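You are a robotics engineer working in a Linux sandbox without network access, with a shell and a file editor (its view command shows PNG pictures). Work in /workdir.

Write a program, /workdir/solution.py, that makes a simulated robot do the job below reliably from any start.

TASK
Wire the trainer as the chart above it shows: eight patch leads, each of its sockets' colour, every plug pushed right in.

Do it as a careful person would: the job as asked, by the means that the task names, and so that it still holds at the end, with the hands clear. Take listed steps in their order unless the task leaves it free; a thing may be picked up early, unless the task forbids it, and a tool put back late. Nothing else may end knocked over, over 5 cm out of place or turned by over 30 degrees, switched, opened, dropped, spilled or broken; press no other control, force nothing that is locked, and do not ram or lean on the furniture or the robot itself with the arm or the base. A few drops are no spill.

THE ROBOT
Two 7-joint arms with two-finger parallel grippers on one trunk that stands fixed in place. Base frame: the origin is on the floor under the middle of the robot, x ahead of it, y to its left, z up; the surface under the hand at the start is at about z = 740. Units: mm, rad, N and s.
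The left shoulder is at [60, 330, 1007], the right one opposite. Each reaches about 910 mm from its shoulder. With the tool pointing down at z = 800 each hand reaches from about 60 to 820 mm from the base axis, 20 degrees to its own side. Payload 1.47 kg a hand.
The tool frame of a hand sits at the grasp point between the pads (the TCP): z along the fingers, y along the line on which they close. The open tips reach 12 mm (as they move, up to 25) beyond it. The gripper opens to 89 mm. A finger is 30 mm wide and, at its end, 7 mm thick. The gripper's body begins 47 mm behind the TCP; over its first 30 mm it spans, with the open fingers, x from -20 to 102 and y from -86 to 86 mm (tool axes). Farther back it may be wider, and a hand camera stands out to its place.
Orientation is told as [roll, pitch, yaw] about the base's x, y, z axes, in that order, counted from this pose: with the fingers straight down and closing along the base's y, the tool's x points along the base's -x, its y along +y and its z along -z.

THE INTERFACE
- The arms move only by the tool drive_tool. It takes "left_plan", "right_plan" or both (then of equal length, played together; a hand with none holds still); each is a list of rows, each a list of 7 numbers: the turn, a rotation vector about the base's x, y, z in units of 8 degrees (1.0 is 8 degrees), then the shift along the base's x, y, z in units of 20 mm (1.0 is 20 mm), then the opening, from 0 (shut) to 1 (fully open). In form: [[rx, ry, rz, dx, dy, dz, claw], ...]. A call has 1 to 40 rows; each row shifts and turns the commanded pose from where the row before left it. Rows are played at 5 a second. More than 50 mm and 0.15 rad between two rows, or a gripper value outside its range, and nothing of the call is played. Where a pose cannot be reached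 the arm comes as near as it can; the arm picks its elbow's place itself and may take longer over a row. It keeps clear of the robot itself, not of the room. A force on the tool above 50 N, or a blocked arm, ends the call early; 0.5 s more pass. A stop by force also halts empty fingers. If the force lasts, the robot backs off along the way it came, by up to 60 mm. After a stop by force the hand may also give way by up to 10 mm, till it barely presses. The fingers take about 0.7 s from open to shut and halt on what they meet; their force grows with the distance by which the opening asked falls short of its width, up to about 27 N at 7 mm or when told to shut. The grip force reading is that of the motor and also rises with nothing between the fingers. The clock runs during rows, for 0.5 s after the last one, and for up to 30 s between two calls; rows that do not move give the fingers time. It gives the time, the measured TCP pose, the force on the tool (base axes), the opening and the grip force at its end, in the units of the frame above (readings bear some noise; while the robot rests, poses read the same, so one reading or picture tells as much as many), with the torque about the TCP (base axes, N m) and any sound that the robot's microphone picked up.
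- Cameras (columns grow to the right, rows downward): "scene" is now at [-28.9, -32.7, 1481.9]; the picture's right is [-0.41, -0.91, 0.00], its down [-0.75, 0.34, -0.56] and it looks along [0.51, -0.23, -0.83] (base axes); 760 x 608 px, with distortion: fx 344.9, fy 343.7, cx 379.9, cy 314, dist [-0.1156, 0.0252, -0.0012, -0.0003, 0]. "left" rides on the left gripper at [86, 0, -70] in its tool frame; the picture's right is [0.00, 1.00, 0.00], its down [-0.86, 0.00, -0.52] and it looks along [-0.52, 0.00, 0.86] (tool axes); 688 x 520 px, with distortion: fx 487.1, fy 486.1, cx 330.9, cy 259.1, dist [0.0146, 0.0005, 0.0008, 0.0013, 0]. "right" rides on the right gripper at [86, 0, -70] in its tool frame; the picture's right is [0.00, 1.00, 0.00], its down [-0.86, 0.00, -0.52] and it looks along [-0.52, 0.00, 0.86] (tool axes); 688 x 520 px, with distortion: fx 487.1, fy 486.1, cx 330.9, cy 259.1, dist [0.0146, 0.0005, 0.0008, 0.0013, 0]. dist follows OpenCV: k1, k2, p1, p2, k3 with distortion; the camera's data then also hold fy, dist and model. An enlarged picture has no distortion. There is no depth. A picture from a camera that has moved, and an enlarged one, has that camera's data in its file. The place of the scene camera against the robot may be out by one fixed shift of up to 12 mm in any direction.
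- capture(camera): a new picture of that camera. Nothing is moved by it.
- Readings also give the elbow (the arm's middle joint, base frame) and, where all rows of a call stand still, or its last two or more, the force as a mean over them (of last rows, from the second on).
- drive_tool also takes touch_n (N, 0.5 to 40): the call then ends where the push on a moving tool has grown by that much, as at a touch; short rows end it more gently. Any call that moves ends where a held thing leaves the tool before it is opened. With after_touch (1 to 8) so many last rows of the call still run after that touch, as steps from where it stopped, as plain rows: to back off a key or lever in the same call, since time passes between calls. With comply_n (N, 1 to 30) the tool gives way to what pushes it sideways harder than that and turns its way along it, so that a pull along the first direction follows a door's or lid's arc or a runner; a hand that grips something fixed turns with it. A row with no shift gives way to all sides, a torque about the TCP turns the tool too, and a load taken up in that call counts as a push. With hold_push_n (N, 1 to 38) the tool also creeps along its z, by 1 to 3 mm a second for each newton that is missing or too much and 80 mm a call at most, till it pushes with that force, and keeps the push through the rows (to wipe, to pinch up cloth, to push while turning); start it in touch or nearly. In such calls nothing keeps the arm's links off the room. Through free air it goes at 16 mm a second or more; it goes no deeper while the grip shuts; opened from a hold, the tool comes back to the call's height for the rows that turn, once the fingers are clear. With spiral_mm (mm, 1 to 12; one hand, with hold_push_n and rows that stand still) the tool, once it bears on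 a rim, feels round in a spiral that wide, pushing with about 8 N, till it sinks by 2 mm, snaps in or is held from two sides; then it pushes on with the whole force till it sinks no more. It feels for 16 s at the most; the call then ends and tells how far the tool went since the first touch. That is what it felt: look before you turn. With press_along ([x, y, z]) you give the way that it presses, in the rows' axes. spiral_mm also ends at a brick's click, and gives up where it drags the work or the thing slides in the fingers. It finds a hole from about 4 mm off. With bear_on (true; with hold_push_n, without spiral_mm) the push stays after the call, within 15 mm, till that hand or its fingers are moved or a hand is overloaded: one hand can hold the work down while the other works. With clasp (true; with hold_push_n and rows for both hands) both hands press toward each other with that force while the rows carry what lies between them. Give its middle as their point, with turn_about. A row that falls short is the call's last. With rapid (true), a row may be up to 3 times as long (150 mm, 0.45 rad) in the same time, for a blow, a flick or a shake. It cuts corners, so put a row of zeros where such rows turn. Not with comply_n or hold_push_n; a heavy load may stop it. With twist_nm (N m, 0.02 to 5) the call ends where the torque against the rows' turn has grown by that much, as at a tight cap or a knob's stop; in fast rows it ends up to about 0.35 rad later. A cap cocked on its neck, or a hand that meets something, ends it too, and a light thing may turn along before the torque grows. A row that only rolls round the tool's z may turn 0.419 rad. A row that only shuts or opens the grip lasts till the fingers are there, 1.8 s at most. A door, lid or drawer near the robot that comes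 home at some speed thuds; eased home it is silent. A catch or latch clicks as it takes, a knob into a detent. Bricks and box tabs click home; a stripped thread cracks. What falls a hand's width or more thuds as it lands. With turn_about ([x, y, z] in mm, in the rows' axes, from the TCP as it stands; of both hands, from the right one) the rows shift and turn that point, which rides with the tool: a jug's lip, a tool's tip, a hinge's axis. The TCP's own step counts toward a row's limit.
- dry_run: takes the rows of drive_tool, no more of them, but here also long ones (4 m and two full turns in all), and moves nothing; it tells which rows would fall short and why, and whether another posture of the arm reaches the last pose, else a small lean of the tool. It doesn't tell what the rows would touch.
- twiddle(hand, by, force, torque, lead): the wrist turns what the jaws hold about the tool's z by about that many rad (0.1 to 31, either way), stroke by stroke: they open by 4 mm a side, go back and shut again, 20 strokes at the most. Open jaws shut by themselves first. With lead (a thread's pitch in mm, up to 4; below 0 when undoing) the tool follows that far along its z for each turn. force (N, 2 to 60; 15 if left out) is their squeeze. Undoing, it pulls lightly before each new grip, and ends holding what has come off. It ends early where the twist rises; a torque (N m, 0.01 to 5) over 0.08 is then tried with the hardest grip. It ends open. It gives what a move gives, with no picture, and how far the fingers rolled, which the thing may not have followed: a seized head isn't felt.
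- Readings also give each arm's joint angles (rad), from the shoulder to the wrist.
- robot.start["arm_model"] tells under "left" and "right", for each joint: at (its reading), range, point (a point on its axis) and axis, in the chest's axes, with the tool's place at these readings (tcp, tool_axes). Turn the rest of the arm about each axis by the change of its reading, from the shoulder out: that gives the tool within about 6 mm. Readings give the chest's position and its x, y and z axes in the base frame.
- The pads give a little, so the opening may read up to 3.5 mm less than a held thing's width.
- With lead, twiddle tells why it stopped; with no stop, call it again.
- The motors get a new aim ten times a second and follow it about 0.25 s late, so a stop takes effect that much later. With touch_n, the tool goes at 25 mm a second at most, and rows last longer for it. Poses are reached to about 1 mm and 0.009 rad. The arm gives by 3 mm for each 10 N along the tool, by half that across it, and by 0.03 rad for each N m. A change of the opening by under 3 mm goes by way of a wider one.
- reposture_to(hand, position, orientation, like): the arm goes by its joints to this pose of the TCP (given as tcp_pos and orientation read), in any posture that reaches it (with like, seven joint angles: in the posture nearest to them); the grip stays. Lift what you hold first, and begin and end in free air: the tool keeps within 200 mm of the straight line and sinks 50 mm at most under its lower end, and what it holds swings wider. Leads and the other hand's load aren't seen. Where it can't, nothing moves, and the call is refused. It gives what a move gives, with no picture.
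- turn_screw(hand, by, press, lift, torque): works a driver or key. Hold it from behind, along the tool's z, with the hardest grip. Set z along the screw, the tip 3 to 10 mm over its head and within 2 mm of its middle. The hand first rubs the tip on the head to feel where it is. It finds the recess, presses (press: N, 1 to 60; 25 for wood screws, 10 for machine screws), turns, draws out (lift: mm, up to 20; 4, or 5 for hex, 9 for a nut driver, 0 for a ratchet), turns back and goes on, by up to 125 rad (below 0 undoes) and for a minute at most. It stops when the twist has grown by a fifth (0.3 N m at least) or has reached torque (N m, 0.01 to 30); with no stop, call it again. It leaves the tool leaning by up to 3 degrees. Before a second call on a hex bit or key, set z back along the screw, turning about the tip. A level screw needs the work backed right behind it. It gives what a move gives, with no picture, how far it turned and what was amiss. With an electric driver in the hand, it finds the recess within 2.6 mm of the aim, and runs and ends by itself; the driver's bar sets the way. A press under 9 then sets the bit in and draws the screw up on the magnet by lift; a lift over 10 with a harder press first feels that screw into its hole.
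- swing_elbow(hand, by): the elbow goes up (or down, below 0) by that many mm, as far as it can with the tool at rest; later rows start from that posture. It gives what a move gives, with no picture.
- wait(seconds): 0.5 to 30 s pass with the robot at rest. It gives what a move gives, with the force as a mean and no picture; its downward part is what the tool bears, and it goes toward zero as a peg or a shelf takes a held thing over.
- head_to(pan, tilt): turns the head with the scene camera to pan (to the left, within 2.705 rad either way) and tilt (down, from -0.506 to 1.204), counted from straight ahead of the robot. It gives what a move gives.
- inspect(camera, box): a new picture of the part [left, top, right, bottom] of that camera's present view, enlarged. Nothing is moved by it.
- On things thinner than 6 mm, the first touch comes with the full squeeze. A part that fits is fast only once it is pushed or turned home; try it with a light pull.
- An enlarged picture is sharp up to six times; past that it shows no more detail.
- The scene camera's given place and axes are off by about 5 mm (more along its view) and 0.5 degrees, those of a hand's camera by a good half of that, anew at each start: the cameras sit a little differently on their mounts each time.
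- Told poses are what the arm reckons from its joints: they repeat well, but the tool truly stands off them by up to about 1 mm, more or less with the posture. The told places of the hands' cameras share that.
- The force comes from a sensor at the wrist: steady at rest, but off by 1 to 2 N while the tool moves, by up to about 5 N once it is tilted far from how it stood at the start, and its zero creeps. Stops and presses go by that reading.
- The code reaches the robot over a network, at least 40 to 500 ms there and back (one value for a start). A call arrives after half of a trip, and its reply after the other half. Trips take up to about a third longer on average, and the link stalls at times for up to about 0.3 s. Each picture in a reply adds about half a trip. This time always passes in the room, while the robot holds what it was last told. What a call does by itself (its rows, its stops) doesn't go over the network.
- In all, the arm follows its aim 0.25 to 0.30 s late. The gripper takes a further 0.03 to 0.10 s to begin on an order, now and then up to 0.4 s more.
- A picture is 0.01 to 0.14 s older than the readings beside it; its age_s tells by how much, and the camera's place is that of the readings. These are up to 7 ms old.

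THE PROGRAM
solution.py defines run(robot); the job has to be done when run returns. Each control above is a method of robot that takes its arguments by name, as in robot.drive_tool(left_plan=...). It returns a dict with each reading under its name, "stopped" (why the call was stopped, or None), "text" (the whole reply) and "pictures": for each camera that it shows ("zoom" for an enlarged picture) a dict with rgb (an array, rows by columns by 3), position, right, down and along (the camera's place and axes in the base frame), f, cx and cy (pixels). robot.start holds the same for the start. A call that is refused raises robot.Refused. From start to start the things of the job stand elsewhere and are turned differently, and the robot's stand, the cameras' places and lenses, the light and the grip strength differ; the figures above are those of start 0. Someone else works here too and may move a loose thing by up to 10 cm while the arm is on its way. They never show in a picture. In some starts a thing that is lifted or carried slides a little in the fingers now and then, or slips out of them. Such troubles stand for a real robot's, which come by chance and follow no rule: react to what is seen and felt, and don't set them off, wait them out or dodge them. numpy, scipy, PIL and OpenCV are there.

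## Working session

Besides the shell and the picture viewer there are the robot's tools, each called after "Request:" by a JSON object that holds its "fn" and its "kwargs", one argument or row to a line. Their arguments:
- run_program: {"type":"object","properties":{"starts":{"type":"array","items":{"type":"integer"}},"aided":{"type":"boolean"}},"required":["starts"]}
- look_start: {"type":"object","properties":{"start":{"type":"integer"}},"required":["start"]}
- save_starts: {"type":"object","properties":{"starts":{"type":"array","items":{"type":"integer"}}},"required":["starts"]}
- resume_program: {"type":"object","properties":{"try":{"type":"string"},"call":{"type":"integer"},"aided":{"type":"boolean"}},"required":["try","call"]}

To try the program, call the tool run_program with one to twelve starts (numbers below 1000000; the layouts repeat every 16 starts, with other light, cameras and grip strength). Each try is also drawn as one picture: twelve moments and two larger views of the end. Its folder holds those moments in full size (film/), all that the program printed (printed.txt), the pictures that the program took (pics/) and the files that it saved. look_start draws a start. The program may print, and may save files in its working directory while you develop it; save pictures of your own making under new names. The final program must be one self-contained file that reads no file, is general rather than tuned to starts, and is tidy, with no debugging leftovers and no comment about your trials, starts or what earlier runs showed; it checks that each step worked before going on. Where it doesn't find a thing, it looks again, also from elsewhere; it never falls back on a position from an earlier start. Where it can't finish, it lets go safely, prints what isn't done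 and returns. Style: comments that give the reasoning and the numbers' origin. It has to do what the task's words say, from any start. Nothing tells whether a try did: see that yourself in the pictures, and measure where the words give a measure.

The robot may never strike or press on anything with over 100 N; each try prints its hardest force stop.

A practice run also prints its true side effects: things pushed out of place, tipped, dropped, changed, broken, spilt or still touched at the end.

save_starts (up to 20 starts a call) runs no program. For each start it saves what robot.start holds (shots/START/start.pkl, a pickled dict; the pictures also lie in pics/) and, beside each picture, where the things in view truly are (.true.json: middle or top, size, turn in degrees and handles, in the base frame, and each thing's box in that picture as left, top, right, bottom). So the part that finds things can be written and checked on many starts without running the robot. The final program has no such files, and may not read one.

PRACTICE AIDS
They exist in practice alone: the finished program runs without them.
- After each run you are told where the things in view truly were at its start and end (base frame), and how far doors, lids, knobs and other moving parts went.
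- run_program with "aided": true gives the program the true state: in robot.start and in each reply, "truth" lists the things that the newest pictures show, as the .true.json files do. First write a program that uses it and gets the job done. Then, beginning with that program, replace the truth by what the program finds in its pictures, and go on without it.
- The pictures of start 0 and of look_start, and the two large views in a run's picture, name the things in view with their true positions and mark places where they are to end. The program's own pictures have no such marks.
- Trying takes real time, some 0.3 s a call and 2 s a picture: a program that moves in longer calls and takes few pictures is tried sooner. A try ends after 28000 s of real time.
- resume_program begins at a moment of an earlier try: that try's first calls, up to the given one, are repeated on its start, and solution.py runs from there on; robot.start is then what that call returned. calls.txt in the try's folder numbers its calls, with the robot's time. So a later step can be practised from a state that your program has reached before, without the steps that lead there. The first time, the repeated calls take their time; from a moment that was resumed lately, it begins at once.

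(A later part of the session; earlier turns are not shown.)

```bash
cd /workdir && wc -l src/*.py && cat src/10_geometry.py
```

```text
   115 src/10_geometry.py
   137 src/20_arm.py
   143 src/30_camera.py
   141 src/40_trainer.py
   251 src/45_plugs.py
   287 src/50_rig.py
   226 src/55_plans.py
   768 src/60_job.py
  2068 total
import copy
import itertools
from collections import namedtuple

import numpy as np
import cv2
from scipy import ndimage
from scipy.optimize import least_squares, linear_sum_assignment
from scipy.spatial.transform import Rotation

UP = np.array([0.0, 0.0, 1.0])
TOOL_DOWN = np.diag([-1.0, 1.0, -1.0])   # tool axes (columns) at roll = pitch = yaw = 0
HANDS = ("left", "right")
OTHER, SIDE = {"left": "right", "right": "left"}, {"left": 1, "right": -1}
BENCH_Z = 740.0                          # from the task: where to begin seeking the trainer

# The trainer and its bench, measured from camera pictures (mm). The bench frame has its origin
# on the bench under the middle of the sloping face, x toward the wall, y to the left, z up.
PITCH, ROW_GAP, RING_R = 42.0, 84.0, 9.0
FACE_Z = 90.0                            # height of the face's middle
FACE_N = np.array([-1.0, 0.0, 1.0]) / np.sqrt(2)     # the face slopes at 45 degrees
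FACE_UP = np.array([1.0, 0.0, 1.0]) / np.sqrt(2)
BOX_FRONT, BOX_BACK, BOX_SIDE, BOX_TOP = -68.0, 120.0, 184.0, 159.0
BENCH_FRONT, BENCH_BACK, BENCH_SIDE = -255.0, 240.0, 728.0
# The chart is a board behind the trainer that leans back by 22 degrees.
CHART_FOOT, CHART_UP, CHART_SIDE = np.array([121.0, 0.0, 150.0]), np.array([0.375, 0.0, 0.927]), 210.0
# Sockets 0-7 are the upper row and 8-15 the lower one, each from left to right.
SOCKETS = np.array([FACE_Z * UP + row * ROW_GAP * FACE_UP + [0, (3.5 - i) * PITCH, 0]
                    for row in (0.5, -0.5) for i in range(8)])

# A plug, along its axis from the front face of its body (mm), measured from close pictures.
PIN_LEN, BODY_LEN, PLUG_LEN, BODY_R, TAIL_R = 16.0, 31.0, 42.0, 6.5, 2.8
CORD_LEN, CORD_R = 280.0, 1.5
AROUND = 65                              # how far about a lying plug other leads are noted

# The lower corner of a nearly shut finger pad on the camera's side, in the tool frame.
PAD_CORNER = np.array([15.0, 0.0, 25.0])
FULL_OPEN = 89.0


def unit(v):
    v = np.asarray(v, float)
    return v / np.linalg.norm(v, axis=-1, keepdims=True)


def turn(axis, degrees):
    return Rotation.from_rotvec(unit(axis) * np.radians(degrees)).as_matrix()


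def angle_between(Ra, Rb):
    return Rotation.from_matrix(Ra @ Rb.T).magnitude()


def hold_frame(pin, back, slant):
    """Tool axes that hold a plug pointing along `pin`, with the hand on the side `back` of it
    and `slant` degrees between pin and fingers. The camera is then behind the plug."""
    pin = unit(pin)
    back = unit(back - pin * (back @ pin))
    c, s = np.cos(np.radians(slant)), np.sin(np.radians(slant))
    z, x = c * pin - s * back, -s * pin - c * back
    return np.column_stack([x, np.cross(z, x), z])


def line_of_poses(a, b, step=15.0, step_rad=0.08):
    """Evenly spaced poses (position, axes) after a, up to and including b."""
    rv = Rotation.from_matrix(b[1] @ a[1].T).as_rotvec()
    n = max(1, int(np.ceil(max(np.linalg.norm(b[0] - a[0]) / step, np.linalg.norm(rv) / step_rad))))
    return [(a[0] + (b[0] - a[0]) * k / n, Rotation.from_rotvec(rv * k / n).as_matrix() @ a[1])
            for k in range(1, n + 1)]


def eased(path):
    """The poses of successive rows, each step spread over one second, and that twice. A hanging lead
    is a pendulum with a period of about a second, which such a move leaves at rest.
    The path may turn about one axis only."""
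    steps = np.array([[*(b[0] - a[0]), *Rotation.from_matrix(b[1] @ a[1].T).as_rotvec()] for a, b in zip(path, path[1:])])
    second = np.ones(5) / 5
    sums = np.cumsum([np.convolve(np.convolve(s, second), second) for s in steps.T], axis=1).T
    return path[:1] + [(path[0][0] + s[:3], Rotation.from_rotvec(s[3:]).as_matrix() @ path[0][1]) for s in sums]


class Bench:
    """Where the bench frame lies in the robot's base frame."""

    def __init__(self, origin, yaw):
        self.origin, self.yaw = np.array(origin, float), float(yaw)
        self.axes = turn(UP, np.degrees(yaw))

    def point(self, p):
        return self.origin + np.asarray(p, float) @ self.axes.T

    def way(self, d):
        return np.asarray(d, float) @ self.axes.T

    def local(self, p):
        return (np.asarray(p, float) - self.origin) @ self.axes

    @staticmethod
    def trainer_gap(q):
        """Distance of bench-frame points from the trainer's case (negative inside)."""
        over_face = (q - FACE_Z * UP) @ FACE_N
        profile = np.maximum.reduce([over_face, BOX_FRONT - q[..., 0], q[..., 0] - BOX_BACK,
                                     q[..., 2] - BOX_TOP])
        side = np.abs(q[..., 1]) - BOX_SIDE
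        return np.where((profile > 0) & (side > 0), np.hypot(profile, side), np.maximum(profile, side))

    def gap(self, p):
        """Distance of base-frame points from bench top, trainer, chart, back wall and left wall."""
        q = self.local(p)
        chart = np.hypot(np.maximum((q - CHART_FOOT) @ np.cross(CHART_UP, [0, 1, 0]), 0),
                         np.maximum(np.abs(q[..., 1]) - CHART_SIDE, 0))
        return np.minimum.reduce([q[..., 2], BENCH_BACK - 10 - q[..., 0], BENCH_SIDE - q[..., 1],
                                  self.trainer_gap(q), chart - 10])
```

```bash
cd /workdir && cat src/20_arm.py src/30_camera.py
```

```text
class Arm:
    """Kinematics of one arm from robot.start["arm_model"], with spheres for its bulk.

    drive_tool solves the joints locally and stalls at a joint's end, so postures are chosen here."""

    # Spheres: (index of the joint that carries it, offset from that joint's point with all joints
    # at zero, radius). The radii are generous guesses from the scene camera's view of the arm.
    LINK_BALLS = [(1, (0, 0, 110), 68), (1, (0, 0, 200), 62), (3, (0, 0, 0), 100),
                  (3, (-77, 0, 95), 68), (3, (-77, 0, 180), 55), (3, (-77, 0, 260), 62),
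                  (4, (0, 0, 0), 80), (5, (-76, 0, 0), 58), (5, (-76, 0, 60), 48)]
    # Spheres in the tool frame: flange, body, cable box, knuckles, camera and its bracket, fingers.
    HAND_BALLS = [((0, 0, -140), 42), ((0, 22, -100), 38), ((0, -22, -100), 38),
                  ((0, 50, -125), 25), ((0, -50, -125), 25), ((0, 30, -55), 22), ((0, -30, -55), 22),
                  ((86, 0, -72), 22), ((60, 0, -105), 16), ((0, 0, -15), 20), ((0, 0, 10), 10)]

    def __init__(self, start, hand):
        model, chest = start["arm_model"][hand], np.array(start["chest position"], float)
        self.hand = hand
        self.limits = np.array(model["range"], float)
        # Beyond these the wrist folds into the forearm, and the forearm into the upper arm.
        self.limits[5, 1] = min(self.limits[5, 1], 2.45)
        self.limits[3, 1] = min(self.limits[3, 1], 3.0)
        self._set(np.array(model["point"]) + chest, unit(model["axis"]), np.array(model["tcp"]) + chest,
                  Rotation.from_matrix(np.array(model["tool_axes"]).T).as_matrix())
        tcp, axes, points, joint_axes, _ = self.chain(-np.array([model["at"]], float))
        self._set(points[0], joint_axes[0], tcp[0], axes[0])
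        self.shoulder = self.points[0]
        self.radii = np.array([b[2] for b in self.LINK_BALLS] + [b[1] for b in self.HAND_BALLS], float)
        self.rng = np.random.default_rng(1)

    def _set(self, points, axes, tcp, tool):
        self.points, self.axes, self.tcp, self.tool = points, axes, tcp, tool
        self.skew = [np.cross(np.eye(3), a) for a in axes]

    def chain(self, Q):
        """For postures Q (n x 7): TCP, tool axes, joint points, joint axes and link rotations."""
        R, t = np.broadcast_to(np.eye(3), (len(Q), 3, 3)), np.zeros((len(Q), 3))
        points, axes, links = [], [], []
        sin, cos = np.sin(Q), np.cos(Q)
        for i, K in enumerate(self.skew):
            p = R @ self.points[i] + t
            points.append(p)
            axes.append(R @ self.axes[i])
            R = R @ (np.eye(3) + sin[:, i, None, None] * K + (1 - cos[:, i, None, None]) * (K @ K))
            t = p - R @ self.points[i]
            links.append(R)
        return R @ self.tcp + t, R @ self.tool, np.stack(points, 1), np.stack(axes, 1), links

    def pose(self, q):
        tcp, axes = self.chain(np.array([q], float))[:2]
        return tcp[0], axes[0]

    def balls(self, Q):
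        tcp, axes, points, _, links = self.chain(Q)
        return np.stack([points[:, j] + links[j] @ np.array(o, float) for j, o, _ in self.LINK_BALLS]
                        + [tcp + axes @ np.array(o, float) for o, _ in self.HAND_BALLS], 1)

    @staticmethod
    def _jacobian(tcp, points, axes):
        # Lengths count in units of 300 mm, so that they weigh about as much as radians.
        return np.concatenate([np.cross(axes, tcp[:, None] - points) / 300, axes], 2).transpose(0, 2, 1)

    def solve(self, pose, Q, rounds=40):
        """Damped least squares from each posture of Q. Returns the postures and which arrived."""
        Q = np.array(Q, float)
        low, high = self.limits[:, 0] + 0.06, self.limits[:, 1] - 0.06
        for _ in range(rounds + 1):
            tcp, R, points, axes, _ = self.chain(Q)
            miss = np.hstack([(pose[0] - tcp) / 300,
                              Rotation.from_matrix(pose[1] @ R.transpose(0, 2, 1)).as_rotvec()])
            size = np.linalg.norm(miss, axis=1, keepdims=True)
            if size.max() < 5e-4:
                break
            J = self._jacobian(tcp, points, axes)
            # A joint near its end is moved less, and the spare freedom is used to lead it away.
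            near = np.clip(1 - (high - Q) / 0.4, 0, 1) - np.clip(1 - (Q - low) / 0.4, 0, 1)
            away = -0.25 * near * np.abs(near) * np.minimum(1, 8 * size)
            W = J * (1.02 - np.abs(near) ** 2)[:, None]
            want = miss * np.minimum(1, 0.5 / (size + 1e-9)) - (J @ away[..., None])[..., 0]
            dual = np.linalg.solve(W @ J.transpose(0, 2, 1) + 4e-4 * np.eye(6), want[..., None])
            step = away + (W.transpose(0, 2, 1) @ dual)[..., 0]
            Q = np.clip(Q + step / np.maximum(1, np.abs(step).max(1, keepdims=True) / 0.6), low, high)
        return Q, size[:, 0] < 2e-3

    def postures(self, pose, near=None, count=72):
        """A spread of postures that reach the pose."""
        if np.linalg.norm(pose[0] - 247 * pose[1][:, 2] - self.shoulder) > 725:
            return np.zeros((0, 7))     # the wrist, 247 mm behind the TCP, is out of reach
        seeds = self.rng.uniform([-2.6, -1.2, -2.6, 1.0, -3, -1.3, -3], [2.6, 1.2, 2.6, 2.5, 3, 1.9, 3], (count, 7))
        if near is not None:
            seeds[:count // 3] = near + self.rng.normal(size=(count // 3, 7)) * 0.45
            seeds[0] = near
        Q, ok = self.solve(pose, np.clip(seeds, *self.limits.T))
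        return Q[ok]

    def follow(self, Q, poses):
        """Carry postures along a line of poses. Returns all steps (poses x n x 7) and which got through."""
        steps, good = [], np.ones(len(Q), bool)
        for pose in poses:
            nxt, ok = self.solve(pose, Q, 8)
            good &= ok & (np.abs(nxt - Q).max(1) < 0.45)
            Q = nxt
            steps.append(Q)
        return np.array(steps), good

    def strain(self, Q):
        """A cost that grows near the ends of the joints and near singular postures."""
        tcp, _, points, axes, _ = self.chain(Q)
        weakest = np.linalg.svd(self._jacobian(tcp, points, axes), compute_uv=False)[:, -1]
        room = np.minimum(Q - self.limits[:, 0], self.limits[:, 1] - Q)
        return (6 * (np.clip(1 - room / 0.45, 0, 1) ** 2).sum(1)
                + 8 * np.clip(1 - weakest / 0.25, 0, 1) ** 2)

    def clearance(self, Q, bench, other=None):
        """Per posture: how far the links, and how far the hand, stay from the room and the robot."""
        B, r, n = self.balls(Q), self.radii, len(self.LINK_BALLS)
        gap = bench.gap(B) if bench is not None else B[..., 2] - 900
        # The mast of the head stands at x = -100; the arm's own column is under its shoulder.
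        gap = np.minimum(gap, np.hypot(B[..., 0] + 100, B[..., 1]) - np.where(B[..., 2] > 1350, 130, 60))
        column = B[:, 3:] - self.shoulder
        column[..., 2] = np.maximum(column[..., 2], 0)
        gap[:, 3:] = np.minimum(gap[:, 3:], np.linalg.norm(column, axis=2) - 85)
        upper = np.linalg.norm(B[:, 6:, None] - B[:, None, :3], axis=3) - r[:3]
        gap[:, 6:] = np.minimum(gap[:, 6:], upper.min(2))
        fore = np.linalg.norm(B[:, n:, None] - B[:, None, 3:6], axis=3) - r[3:6]
        gap[:, n:] = np.minimum(gap[:, n:], fore.min(2) + 10)
        if other is not None:       # the robot itself halts its arms about 45 mm apart by these spheres
            gap = np.minimum(gap, (np.linalg.norm(B[:, :, None] - other[0], axis=3) - other[1]).min(2) - 50)
        gap -= r
        return gap[:, :n].min(1), gap[:, n:].min(1)

    def bulk(self, q):
        """Centres and radii of the whole arm at a posture, as an obstacle for the other one."""
        column = self.shoulder + np.outer([0, -120, -240], UP)
        return np.vstack([self.balls(np.array([q], float))[0], column]), np.r_[self.radii, 105, 70, 70]


class View:
    """One picture with its camera's place, for going between pixels and the base frame."""

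    def __init__(self, picture):
        self.rgb = np.asarray(picture["rgb"], np.uint8)
        self.eye = np.array(picture["position"], float)
        self.axes = np.column_stack([picture["right"], picture["down"], picture["along"]]).astype(float)
        self.K = np.array([[picture["f"], 0, picture["cx"]],
                           [0, picture.get("fy", picture["f"]), picture["cy"]], [0, 0, 1.0]])
        self.dist = np.array(picture.get("dist", np.zeros(5)), float)
        self.size = np.array(self.rgb.shape[1::-1])
        self.fingers = []       # corners of the solids of the camera's own gripper
        self._colours = None

    def project(self, points):
        p = (np.asarray(points, float) - self.eye) @ self.axes
        n = p[..., :2] / np.maximum(p[..., 2:], 1e-3)
        r2 = np.minimum((n ** 2).sum(-1, keepdims=True), 3.0)
        k1, k2, p1, p2, k3 = self.dist
        x, y = n[..., :1], n[..., 1:]
        n = n * (1 + r2 * (k1 + r2 * (k2 + r2 * k3))) + (r2 < 3.0) * np.concatenate(
            [2 * p1 * x * y + p2 * (r2 + 2 * x * x), p1 * (r2 + 2 * y * y) + 2 * p2 * x * y], -1)
        return np.clip(n * np.diag(self.K)[:2] + self.K[:2, 2], -1e4, 1e4)

    def shows(self, points, margin=0):
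        uv = self.project(points)
        return ((uv >= margin) & (uv <= self.size - 1 - margin)).all(-1)

    def rays(self, pixels):
        n = cv2.undistortPoints(np.asarray(pixels, float).reshape(-1, 1, 2), self.K, self.dist)[:, 0]
        return unit(np.column_stack([n, np.ones(len(n))]) @ self.axes.T)

    def on_plane(self, pixels, point, normal=UP):
        d = self.rays(pixels)
        return self.eye + d * (((point - self.eye) @ normal) / (d @ normal))[:, None]

    def sample(self, image, points):
        """Values of an image at the pixels of base-frame points (a x b x 3); 0 outside it."""
        uv = self.project(points).astype(np.float32)
        return cv2.remap(image, uv[..., 0], uv[..., 1], cv2.INTER_LINEAR)

    def colours(self):
        """For each lead colour, how surely (0 to 1) each pixel has it."""
        if self._colours is None:
            self._colours = colour_maps(self.rgb)
        return self._colours


# Hue (degrees), hue tolerance and least saturation of each colour. Bench, walls and the trainer's
# case stay under these saturations once the picture's colour cast is taken out.
COLOURS = {"red": (0, 22, 0.42), "yellow": (47, 17, 0.45), "green": (140, 35, 0.33), "blue": (217, 20, 0.52)}


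def colour_maps(rgb):
    image = cv2.GaussianBlur(rgb.astype(np.float32), (0, 0), 0.7)
    few = image[::6, ::6].reshape(-1, 3)
    few = few[(few.min(1) > 0.55 * few.max(1)) & (few.max(1) > 50)]
    if len(few) > 100:
        grey = np.median(few / few.mean(1, keepdims=True), axis=0)
        image = image / grey.astype(np.float32) ** 0.7
    hue, sat, val = cv2.split(cv2.cvtColor(image / 255, cv2.COLOR_RGB2HSV))
    lit = np.clip((val - 0.09) / 0.05, 0, 1)
    return {name: (np.clip((tol - np.abs((hue - h + 180) % 360 - 180)) / 8 + 0.5, 0, 1)
                   * np.clip((sat - s) / 0.24 + 0.5, 0, 1) * lit).astype(np.float32)
            for name, (h, tol, s) in COLOURS.items()}


class Mount:
    """The true place of a hand camera on its gripper. The told one is out by a few mm, which is
    more than a socket allows; the open fingers, whose place is known, show by how much."""

    def __init__(self, picture, pose):
        view = View(picture)
        self.eye, self.axes = (view.eye - pose[0]) @ pose[1], pose[1].T @ view.axes
        self.known = False

    def view(self, picture, pose, width):
        view = View(picture)
        view.eye, view.axes = pose[0] + pose[1] @ self.eye, pose[1] @ self.axes
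        tip = 25 - 13 * (width / FULL_OPEN) ** 3        # the fingers swing back as they open
        view.fingers = [pose[0] + np.array([(x, side * (width / 2 + y), tip - z) for x in (-16, 16)
                                            for y, z in ((-1, -1), (8, -1), (24, 42), (-6, 42), (24, 70), (-6, 70))])
                        @ pose[1].T for side in (-1, 1)]
        return view

    @staticmethod
    def finger_edges(width):
        """Outline edges of the open fingers in the tool frame: two ends and a point off the finger.
        They are the fingertip, the pad's end and the pad's far side."""
        edges = []
        for s in (-1, 1):
            y = s * width / 2
            edges += [((15.0, y + s * 3, 11.4), (15.0, y + s * 6, 11.4), (15.0, y + s * 4, 20)),
                      ((6.0, y, 11.4), (-9.0, y, 11.4), (0, y - s * 8, 11.4)),
                      ((-14.5, y, 5.0), (-14.5, y, -7.0), (-14.5, y - s * 8, 0))]
        return np.array(edges)

    def learn(self, picture, width):
        """Fit place and roll to the fingers' outline. False if the background is too dark for it."""
        view = View(picture)
        grey = cv2.GaussianBlur(view.rgb.max(2).astype(np.float32), (0, 0), 0.8)
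        edges = self.finger_edges(width)
        along = np.linspace(0, 1, 9)[:, None]

        def outline(x):
            view.eye, view.axes = self.eye + x[:3], self.axes @ turn(UP, x[3])
            uv = view.project(edges)
            normal = unit((uv[:, 1] - uv[:, 0])[:, ::-1] * [1, -1])
            normal *= np.sign(((uv[:, 2] - uv[:, 0]) * normal).sum(1))[:, None]
            return uv[:, None, 0] + along * (uv[:, None, 1] - uv[:, None, 0]), normal

        def pick(image, uv):
            return cv2.remap(image, *uv.astype(np.float32).transpose(2, 0, 1), cv2.INTER_LINEAR)

        # A coarse search for the offset that puts dark inside the outline and light outside it.
        dark = cv2.GaussianBlur((grey < 0.5 * np.percentile(grey, 60)).astype(np.float32), (0, 0), 2.0)
        normal = outline(np.zeros(4))[1]
        steps = np.arange(-7, 7.1, 0.7)
        tries = np.array([self.axes @ (a, b, c) for a in steps for b in steps for c in steps[::2]])
        uv = view.project(edges[None, :, :2].mean(2) - tries[:, None])
        x = np.r_[tries[(pick(dark, uv - 3 * normal) - pick(dark, uv + 3 * normal)).sum(1).argmax()], 0]
        for span in (7, 4):
            spots, normal = outline(x)
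            t = np.arange(-span, span + 0.1, 0.5)
            uv = (spots[:, :, None] + t[:, None] * normal[:, None, None]).reshape(-1, len(t), 2)
            slope = np.gradient(pick(grey, uv), axis=1)
            weight = np.clip(slope - 0.6 * slope.max(1, keepdims=True), 0, None) + 1e-9
            found = ((uv * weight[..., None]).sum(1) / weight.sum(1, keepdims=True)).reshape(spots.shape)
            sharp = (slope.max(1) > 3).reshape(spots.shape[:2])

            def misfit(x):
                spots, normal = outline(x)
                return np.r_[(((spots - found) * normal[:, None]).sum(2) * sharp).ravel(), x[3]]

            fit = least_squares(misfit, x, loss="soft_l1", f_scale=0.5)
            x = fit.x
        good = sharp & (np.abs(fit.fun[:-1]).reshape(sharp.shape) < 1.2)
        if good.sum(1).min() < 5:
            return False
        self.eye, self.axes, self.known = self.eye + x[:3], self.axes @ turn(UP, x[3]), True
        return True
```

```bash
cd /workdir && cat src/45_plugs.py
```

```text
class Plug:
    """A plug: its colour, the middle of its body's front face and the way its pin points."""

    def __init__(self, colour, face, pin, outline=1.0):
        self.colour, self.face, self.pin = colour, np.array(face, float), unit(pin)
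        self.outline = outline      # share of its outline that the picture showed clearly
        self.around = None          # maps of the cords and the other plugs that lie beside it

    def at(self, behind):
        return self.face - np.multiply.outer(behind, self.pin)

    def matches(self, other, within=12.0):
        """Whether two sightings are of the same plug. Neighbours lie at least 13 mm apart."""
        return (self.colour == other.colour and self.pin @ other.pin > 0.9
                and np.linalg.norm(self.at(15) - other.at(15)) < within)

    def turned(self, degrees, behind):
        """The plug swung round on the bench, about a point of its axis."""
        pin = turn(UP, degrees) @ self.pin
        return Plug(self.colour, self.at(behind) + behind * pin, pin)

    def rims(self):
        """Points on the rims of body and cone; the plug's outline is their hull."""
        t = np.linspace(0, 2 * np.pi, 20, endpoint=False)[:, None]
        side = unit(np.cross(self.pin, [0.01, 0.02, 1]))
        ring = np.cos(t) * side + np.sin(t) * np.cross(side, self.pin)
        return np.vstack([self.at(0) + BODY_R * ring, self.at(BODY_LEN) + BODY_R * ring,
                          self.at(PLUG_LEN) + TAIL_R * ring])


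def seated_plug(bench, socket, colour=None):
    return Plug(colour, bench.point(SOCKETS[socket]), bench.way(-FACE_N))


def coloured(view, plug, colours):
    """The share of a plug's body that has one of these colours in a picture. Its front half is left
    out, since a socket's ring would show there."""
    side = unit(np.cross(plug.pin, plug.face - view.eye))
    points = plug.at(np.arange(18.0, BODY_LEN, 2))[:, None] + np.arange(-4, 5, 2)[:, None] * side
    return view.sample(np.max([view.colours()[c] for c in colours], axis=0), points).mean()


def fit_plug(view, place, x, spread, reaches=(3.5, 2.0, 1.5)):
    """Fit the outline of the plug place(x) to its colour's edges. x is held to its first value
    within `spread`; `reaches` (mm) is how far edges are sought in each round. Returns x and the plug."""
    first = x = np.array(x, float)
    plug = place(x)
    chance = view.colours()[plug.colour]
    scale = view.K[0, 0] / ((plug.at(15) - view.eye) @ view.axes[:, 2])      # pixels to the mm
    for reach in reaches:
        uv = view.project(place(x).rims())
        hull = cv2.convexHull(uv.astype(np.float32), returnPoints=False)[:, 0]
        sides = uv[np.roll(hull, -1)] - uv[hull]
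        ends = np.r_[0, np.cumsum(np.linalg.norm(sides, axis=1))]
        along = (np.arange(80) + 0.5) / 80 * ends[-1]
        k = np.searchsorted(ends, along) - 1
        share = ((along - ends[k]) / (ends[k + 1] - ends[k]))[:, None]

        def outline(x):
            uv = view.project(place(x).rims())
            return uv[hull[k]] * (1 - share) + uv[np.roll(hull, -1)[k]] * share

        spots = outline(x)
        normal = unit(sides[k][:, ::-1] * [1, -1])
        normal *= np.sign(((spots - spots.mean(0)) * normal).sum(1))[:, None]
        t = np.linspace(-1, 1, 29) * max(reach * scale, 3.0)
        profile = cv2.remap(chance, *(spots[:, None] + t[:, None] * normal[:, None]).astype(np.float32)
                            .transpose(2, 0, 1), cv2.INTER_LINEAR)
        # Only stretches with the colour inside and none outside count: the cord, or another
        # plug of the same colour, spoils the rest.
        clean = (profile[:, :3].min(1) > 0.55) & (profile[:, -3:].max(1) < 0.35)
        edge = t[0] + (t[1] - t[0]) * (np.clip(2 * profile - 0.5, 0, 1).sum(1) - 0.5)
        found = spots + edge[:, None] * normal

        def misfit(v):
            # The last unknown widens the outline all round, as blur does to a patch of colour.
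            off = (((outline(v[:-1]) - found) * normal).sum(1) + v[-1]) / max(0.4 * scale, 0.7)
            return np.r_[off * clean, (v[:-1] - first) / spread, v[-1] / 0.5]

        fit = least_squares(misfit, np.r_[x, 0], loss="soft_l1", max_nfev=12)
        x = fit.x[:-1]
    plug = place(x)
    plug.outline = (clean & (np.abs(fit.fun[:80]) < 2)).mean()
    return x, plug


def hull_mask(view, solids):
    """The pixels covered by convex solids, each given by its corners."""
    mask = np.zeros(view.rgb.shape[:2], np.uint8)
    for corners in solids:
        corners = corners[(corners - view.eye) @ view.axes[:, 2] > 5]
        if len(corners) > 2:
            cv2.fillConvexPoly(mask, cv2.convexHull(view.project(corners).astype(np.int32)), 1)
    return mask


def hidden_mask(view, bench, plugged):
    """Where a picture doesn't show the bench top: trainer, plugs in it, chart and own fingers."""
    profile = [(BOX_FRONT, 0), (BOX_FRONT, 23), (68, BOX_TOP), (BOX_BACK, BOX_TOP), (BOX_BACK, 0)]
    solids = [bench.point([(x, y, z) for x, z in profile for y in np.linspace(-BOX_SIDE, BOX_SIDE, 9)]),
              bench.point([CHART_FOOT + u * CHART_UP + [0, y, 0] for u in np.linspace(0, 330, 9)
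                           for y in np.linspace(-CHART_SIDE, CHART_SIDE, 9)])]
    solids += [seated_plug(bench, s).rims() for s in plugged]
    return hull_mask(view, solids + view.fingers)


class Flat:
    """A picture laid out flat on a plane at some height over the bench, in squares of 1 mm."""

    ANGLES = np.radians(np.arange(0, 360, 7.5))
    MARGIN = 45

    def __init__(self, view, bench, plugged, height):
        x, y = np.meshgrid(np.arange(BENCH_FRONT - 40, BENCH_BACK, 1.0), np.arange(-650, 650, 1.0), indexing="ij")
        self.points = bench.point(np.stack([x, y, np.full_like(x, height)], -1))
        self.uv = view.project(self.points).astype(np.float32)
        self.free = 1 - hidden_mask(view, bench, plugged)

    def of(self, image):
        return cv2.remap(image * self.free, self.uv[..., 0], self.uv[..., 1], cv2.INTER_LINEAR)

    def match(self, flat, cells, parts):
        """Score a pattern at these cells, for each of the ANGLES. Its parts are (points, weight), with
        points given as mm behind the cell and mm to the side."""
        points = np.array([p for part, _ in parts for p in part], float)
        weights = np.concatenate([[w / len(part)] * len(part) for part, w in parts])
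        ways = np.column_stack([np.cos(self.ANGLES), np.sin(self.ANGLES)])[:, None]
        offsets = np.rint(-points[:, :1] * ways + points[:, 1:] * ways[..., ::-1] * [-1, 1]).astype(int) + self.MARGIN
        flat = np.pad(flat, self.MARGIN)
        return np.array([flat[cells[:, :1] + o[:, 0], cells[:, 1:] + o[:, 1]] @ weights for o in offsets])


def lying_plugs(view, bench, plugged, colours=COLOURS):
    """The plugs that lie on the bench in a picture."""
    plane, plugs = Flat(view, bench, plugged, BODY_R), []
    # A plug seen from above, from the middle of its body: body and cone, and round about it.
    # What differs between its two ends tells which way it points.
    body = [(a, s) for a in range(-14, 15, 4) for s in (-4, 0, 4)]
    rear = [(a, s) for a in (18, 21) for s in (-2, 2)] + [(a, 0) for a in (24, 27, 30)]
    beside = [(a, s) for a in range(-13, 15, 5) for s in (-11, 11)]
    bare = [(-22, s) for s in (-4, 0, 4)] + [(-25, 0), (-28, 0)] + [(a, s) for a in (25, 29) for s in (-7, 7)]
    for colour in colours:
        flat = plane.of(view.colours()[colour])
        thick = cv2.blur(flat, (7, 7)) > 0.7        # a cord alone is too thin for this
        cells = np.argwhere(thick[::2, ::2]) * 2
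        if not 0 < len(cells) < 20000:
            continue
        score = plane.match(flat, cells, ((body, 0.7), (rear, 0.3), (beside, -0.3), (bare, -0.3)))
        best, taken = score.max(0), []
        for k in np.argsort(-best):
            if best[k] < 0.6:
                break
            middle = plane.points[tuple(cells[k])]
            if any(np.linalg.norm(p.at(np.arange(-4, 44, 3.0)) - middle, axis=1).min() < 9.5 for p in taken):
                continue

            def place(v):
                pin = bench.way([np.cos(v[2]), np.sin(v[2]), 0])
                return Plug(colour, middle + [v[0], v[1], 0] + pin * BODY_LEN / 2, pin)

            taken.append(fit_plug(view, place, [0, 0, plane.ANGLES[score[:, k].argmax()]], [3, 3, 0.15])[1])
        plugs += [p for p in taken if p.outline > 0.4]
    return plugs


def bare_cords(view, bench, plugged, colour, near):
    """Straight stretches of cord with room for a finger on each side, the nearest to a point first.
    Each is given as a plug whose face is the stretch's middle."""
    plane, found = Flat(view, bench, plugged, CORD_R), []
    own, every = plane.of(view.colours()[colour]), plane.of(np.max(list(view.colours().values()), axis=0))
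    x, y, _ = np.moveaxis(bench.local(plane.points), -1, 0)
    # The loops of finished leads hang over the bench up to 70 mm from the trainer.
    cells = np.argwhere((own > 0.5) & (x > BENCH_FRONT + 8) & ((x < BOX_FRONT - 70) | (np.abs(y) > BOX_SIDE + 25))
                        & (np.linalg.norm(plane.points - near, axis=2) < 220))
    if not len(cells):
        return found
    line = plane.match(own, cells, [([(a, 0) for a in range(-12, 13, 2)], 1.0)])
    sides = plane.match(every, cells, [([(a, side * s) for a in range(-16, 17, 4) for s in (6, 9, 12, 15, 18)
                                         for side in (-1, 1)], 1.0)])
    score = np.where(line > 0.5, line - 8 * sides, -np.inf)
    points = plane.points[tuple(cells.T)]
    for k in np.argsort(np.linalg.norm(points - near, axis=1) / 60 - score.max(0)):
        if score[:, k].max() > 0 and all(np.linalg.norm(points[k] - p.face) > 20 for p in found):
            angle = plane.ANGLES[score[:, k].argmax()]
            found.append(Plug(colour, points[k], bench.way([np.cos(angle), np.sin(angle), 0])))
    return found


def surroundings(view, plug, others):
    """Two maps in squares of 1 mm, with a lying plug's face in the middle: of everything that the
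    picture shows of leads beside it, and of what among that stands as high as a plug."""
    own = cv2.dilate(hull_mask(view, [plug.rims()]), np.ones((3, 3), np.uint8),
                     iterations=int(np.ceil(1.5 * view.K[0, 0] / np.linalg.norm(plug.face - view.eye))))
    other = np.max([chance * (1 - own) if colour == plug.colour else chance
                    for colour, chance in view.colours().items()], axis=0)
    steps = np.arange(-AROUND, AROUND + 1.0)
    points = plug.at(steps)[:, None] + steps[:, None] * np.cross(UP, plug.pin)
    leads = view.sample(other, points - 2 * UP)
    # Even two cords side by side are under 7 mm wide. Pins have no colour, and are added.
    high = cv2.morphologyEx((leads > 0.5).astype(np.uint8), cv2.MORPH_OPEN, cv2.getStructuringElement(cv2.MORPH_ELLIPSE, (7, 7)))
    for pin in (p.at(np.arange(-PIN_LEN, 0, 2)) for p in others if p is not plug):
        high |= np.linalg.norm(points[:, :, None] - pin, axis=3).min(2) < 2.5
    return leads, high


def tied_to(view, plug, others):
    """For each of the other plugs, whether its colour runs on to it from a plug in the picture."""
    if not others:
        return []
    # Grown by about 4 mm, a cord is still in one piece where another one crosses it.
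    grow = int(4 * view.K[0, 0] / np.linalg.norm(plug.face - view.eye)) * 2 + 1
    parts = ndimage.label(cv2.dilate((view.colours()[plug.colour] > 0.4).astype(np.uint8), np.ones((grow, grow))))[0]
    labels = [set(parts[hull_mask(view, [p.rims()]) > 0]) - {0} for p in [plug] + others]
    return [int(bool(labels[0] & own)) for own in labels[1:]]


def gripped_plug(view, pose, likely):
    """How a plug sits in the fingers (tool axes), or None if it can't be made out. `likely` gives
    its place along its own axis, which the camera can't tell, as it sees the plug nearly end-on.

    Two arcs show on the hand's side: the rim of the body's face, as the first sharp edge beyond the
    body, and the end of the tail, which is lighter than the cone below it."""
    back, side = np.cross(likely.pin, [0, 1, 0]), np.array([0, 1.0, 0])
    image = cv2.GaussianBlur(view.rgb.astype(np.float32), (0, 0), 0.8)
    shifts, asides, t = np.arange(-10, 10, 0.1), np.arange(-1.5, 1.6, 0.25), np.linspace(-0.9, 0.9, 15)[:, None]

    def arcs(behind, radius):
        points = (likely.at(behind) + radius * (np.cos(t) * back + np.sin(t) * side)
                  + shifts[:, None, None, None] * back + asides[:, None, None] * side)
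        return view.sample(image, pose[0] + points.reshape(len(shifts), -1, 3) @ pose[1].T).reshape(points.shape)

    def step(values, reach):
        return np.roll(values, -reach, 0) - np.roll(values, reach, 0)

    rim = np.percentile(np.linalg.norm(step(arcs(0, BODY_R), 4), axis=3), 35, axis=2)[5:-5].max(1)
    # The plug is seldom more than 3 mm off its usual place; an edge further off is more often a shadow.
    likelier = rim * np.exp(-(shifts[5:-5] / 5) ** 2)
    peaks = np.flatnonzero((rim == ndimage.maximum_filter1d(rim, 15)) & (likelier > max(18, 0.3 * likelier.max())))
    if not len(peaks):
        return None
    front = shifts[5 + peaks[0]]
    light = np.log(arcs(PLUG_LEN, TAIL_R).max(3) + 10).mean(2)
    # Taking off the broad change leaves the sharp one, without the shading of the cone.
    end = (step(light, 9) / 3 - step(light, 3))[10:-10].max(1)
    end *= np.exp(-((shifts[10:-10] + 0.5 * front) / 7) ** 2)
    rear = shifts[10 + end.argmax()] if end.max() > 0.02 else 0.0
    DEV_log("gripped", "front %.1f (%.0f) rear %.1f (%.3f)" % (front, rim[peaks[0]], rear, end.max()))  # DEV
    face = likely.face + front * back
    return Plug(likely.colour, face, face - likely.at(PLUG_LEN) - rear * back)
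```

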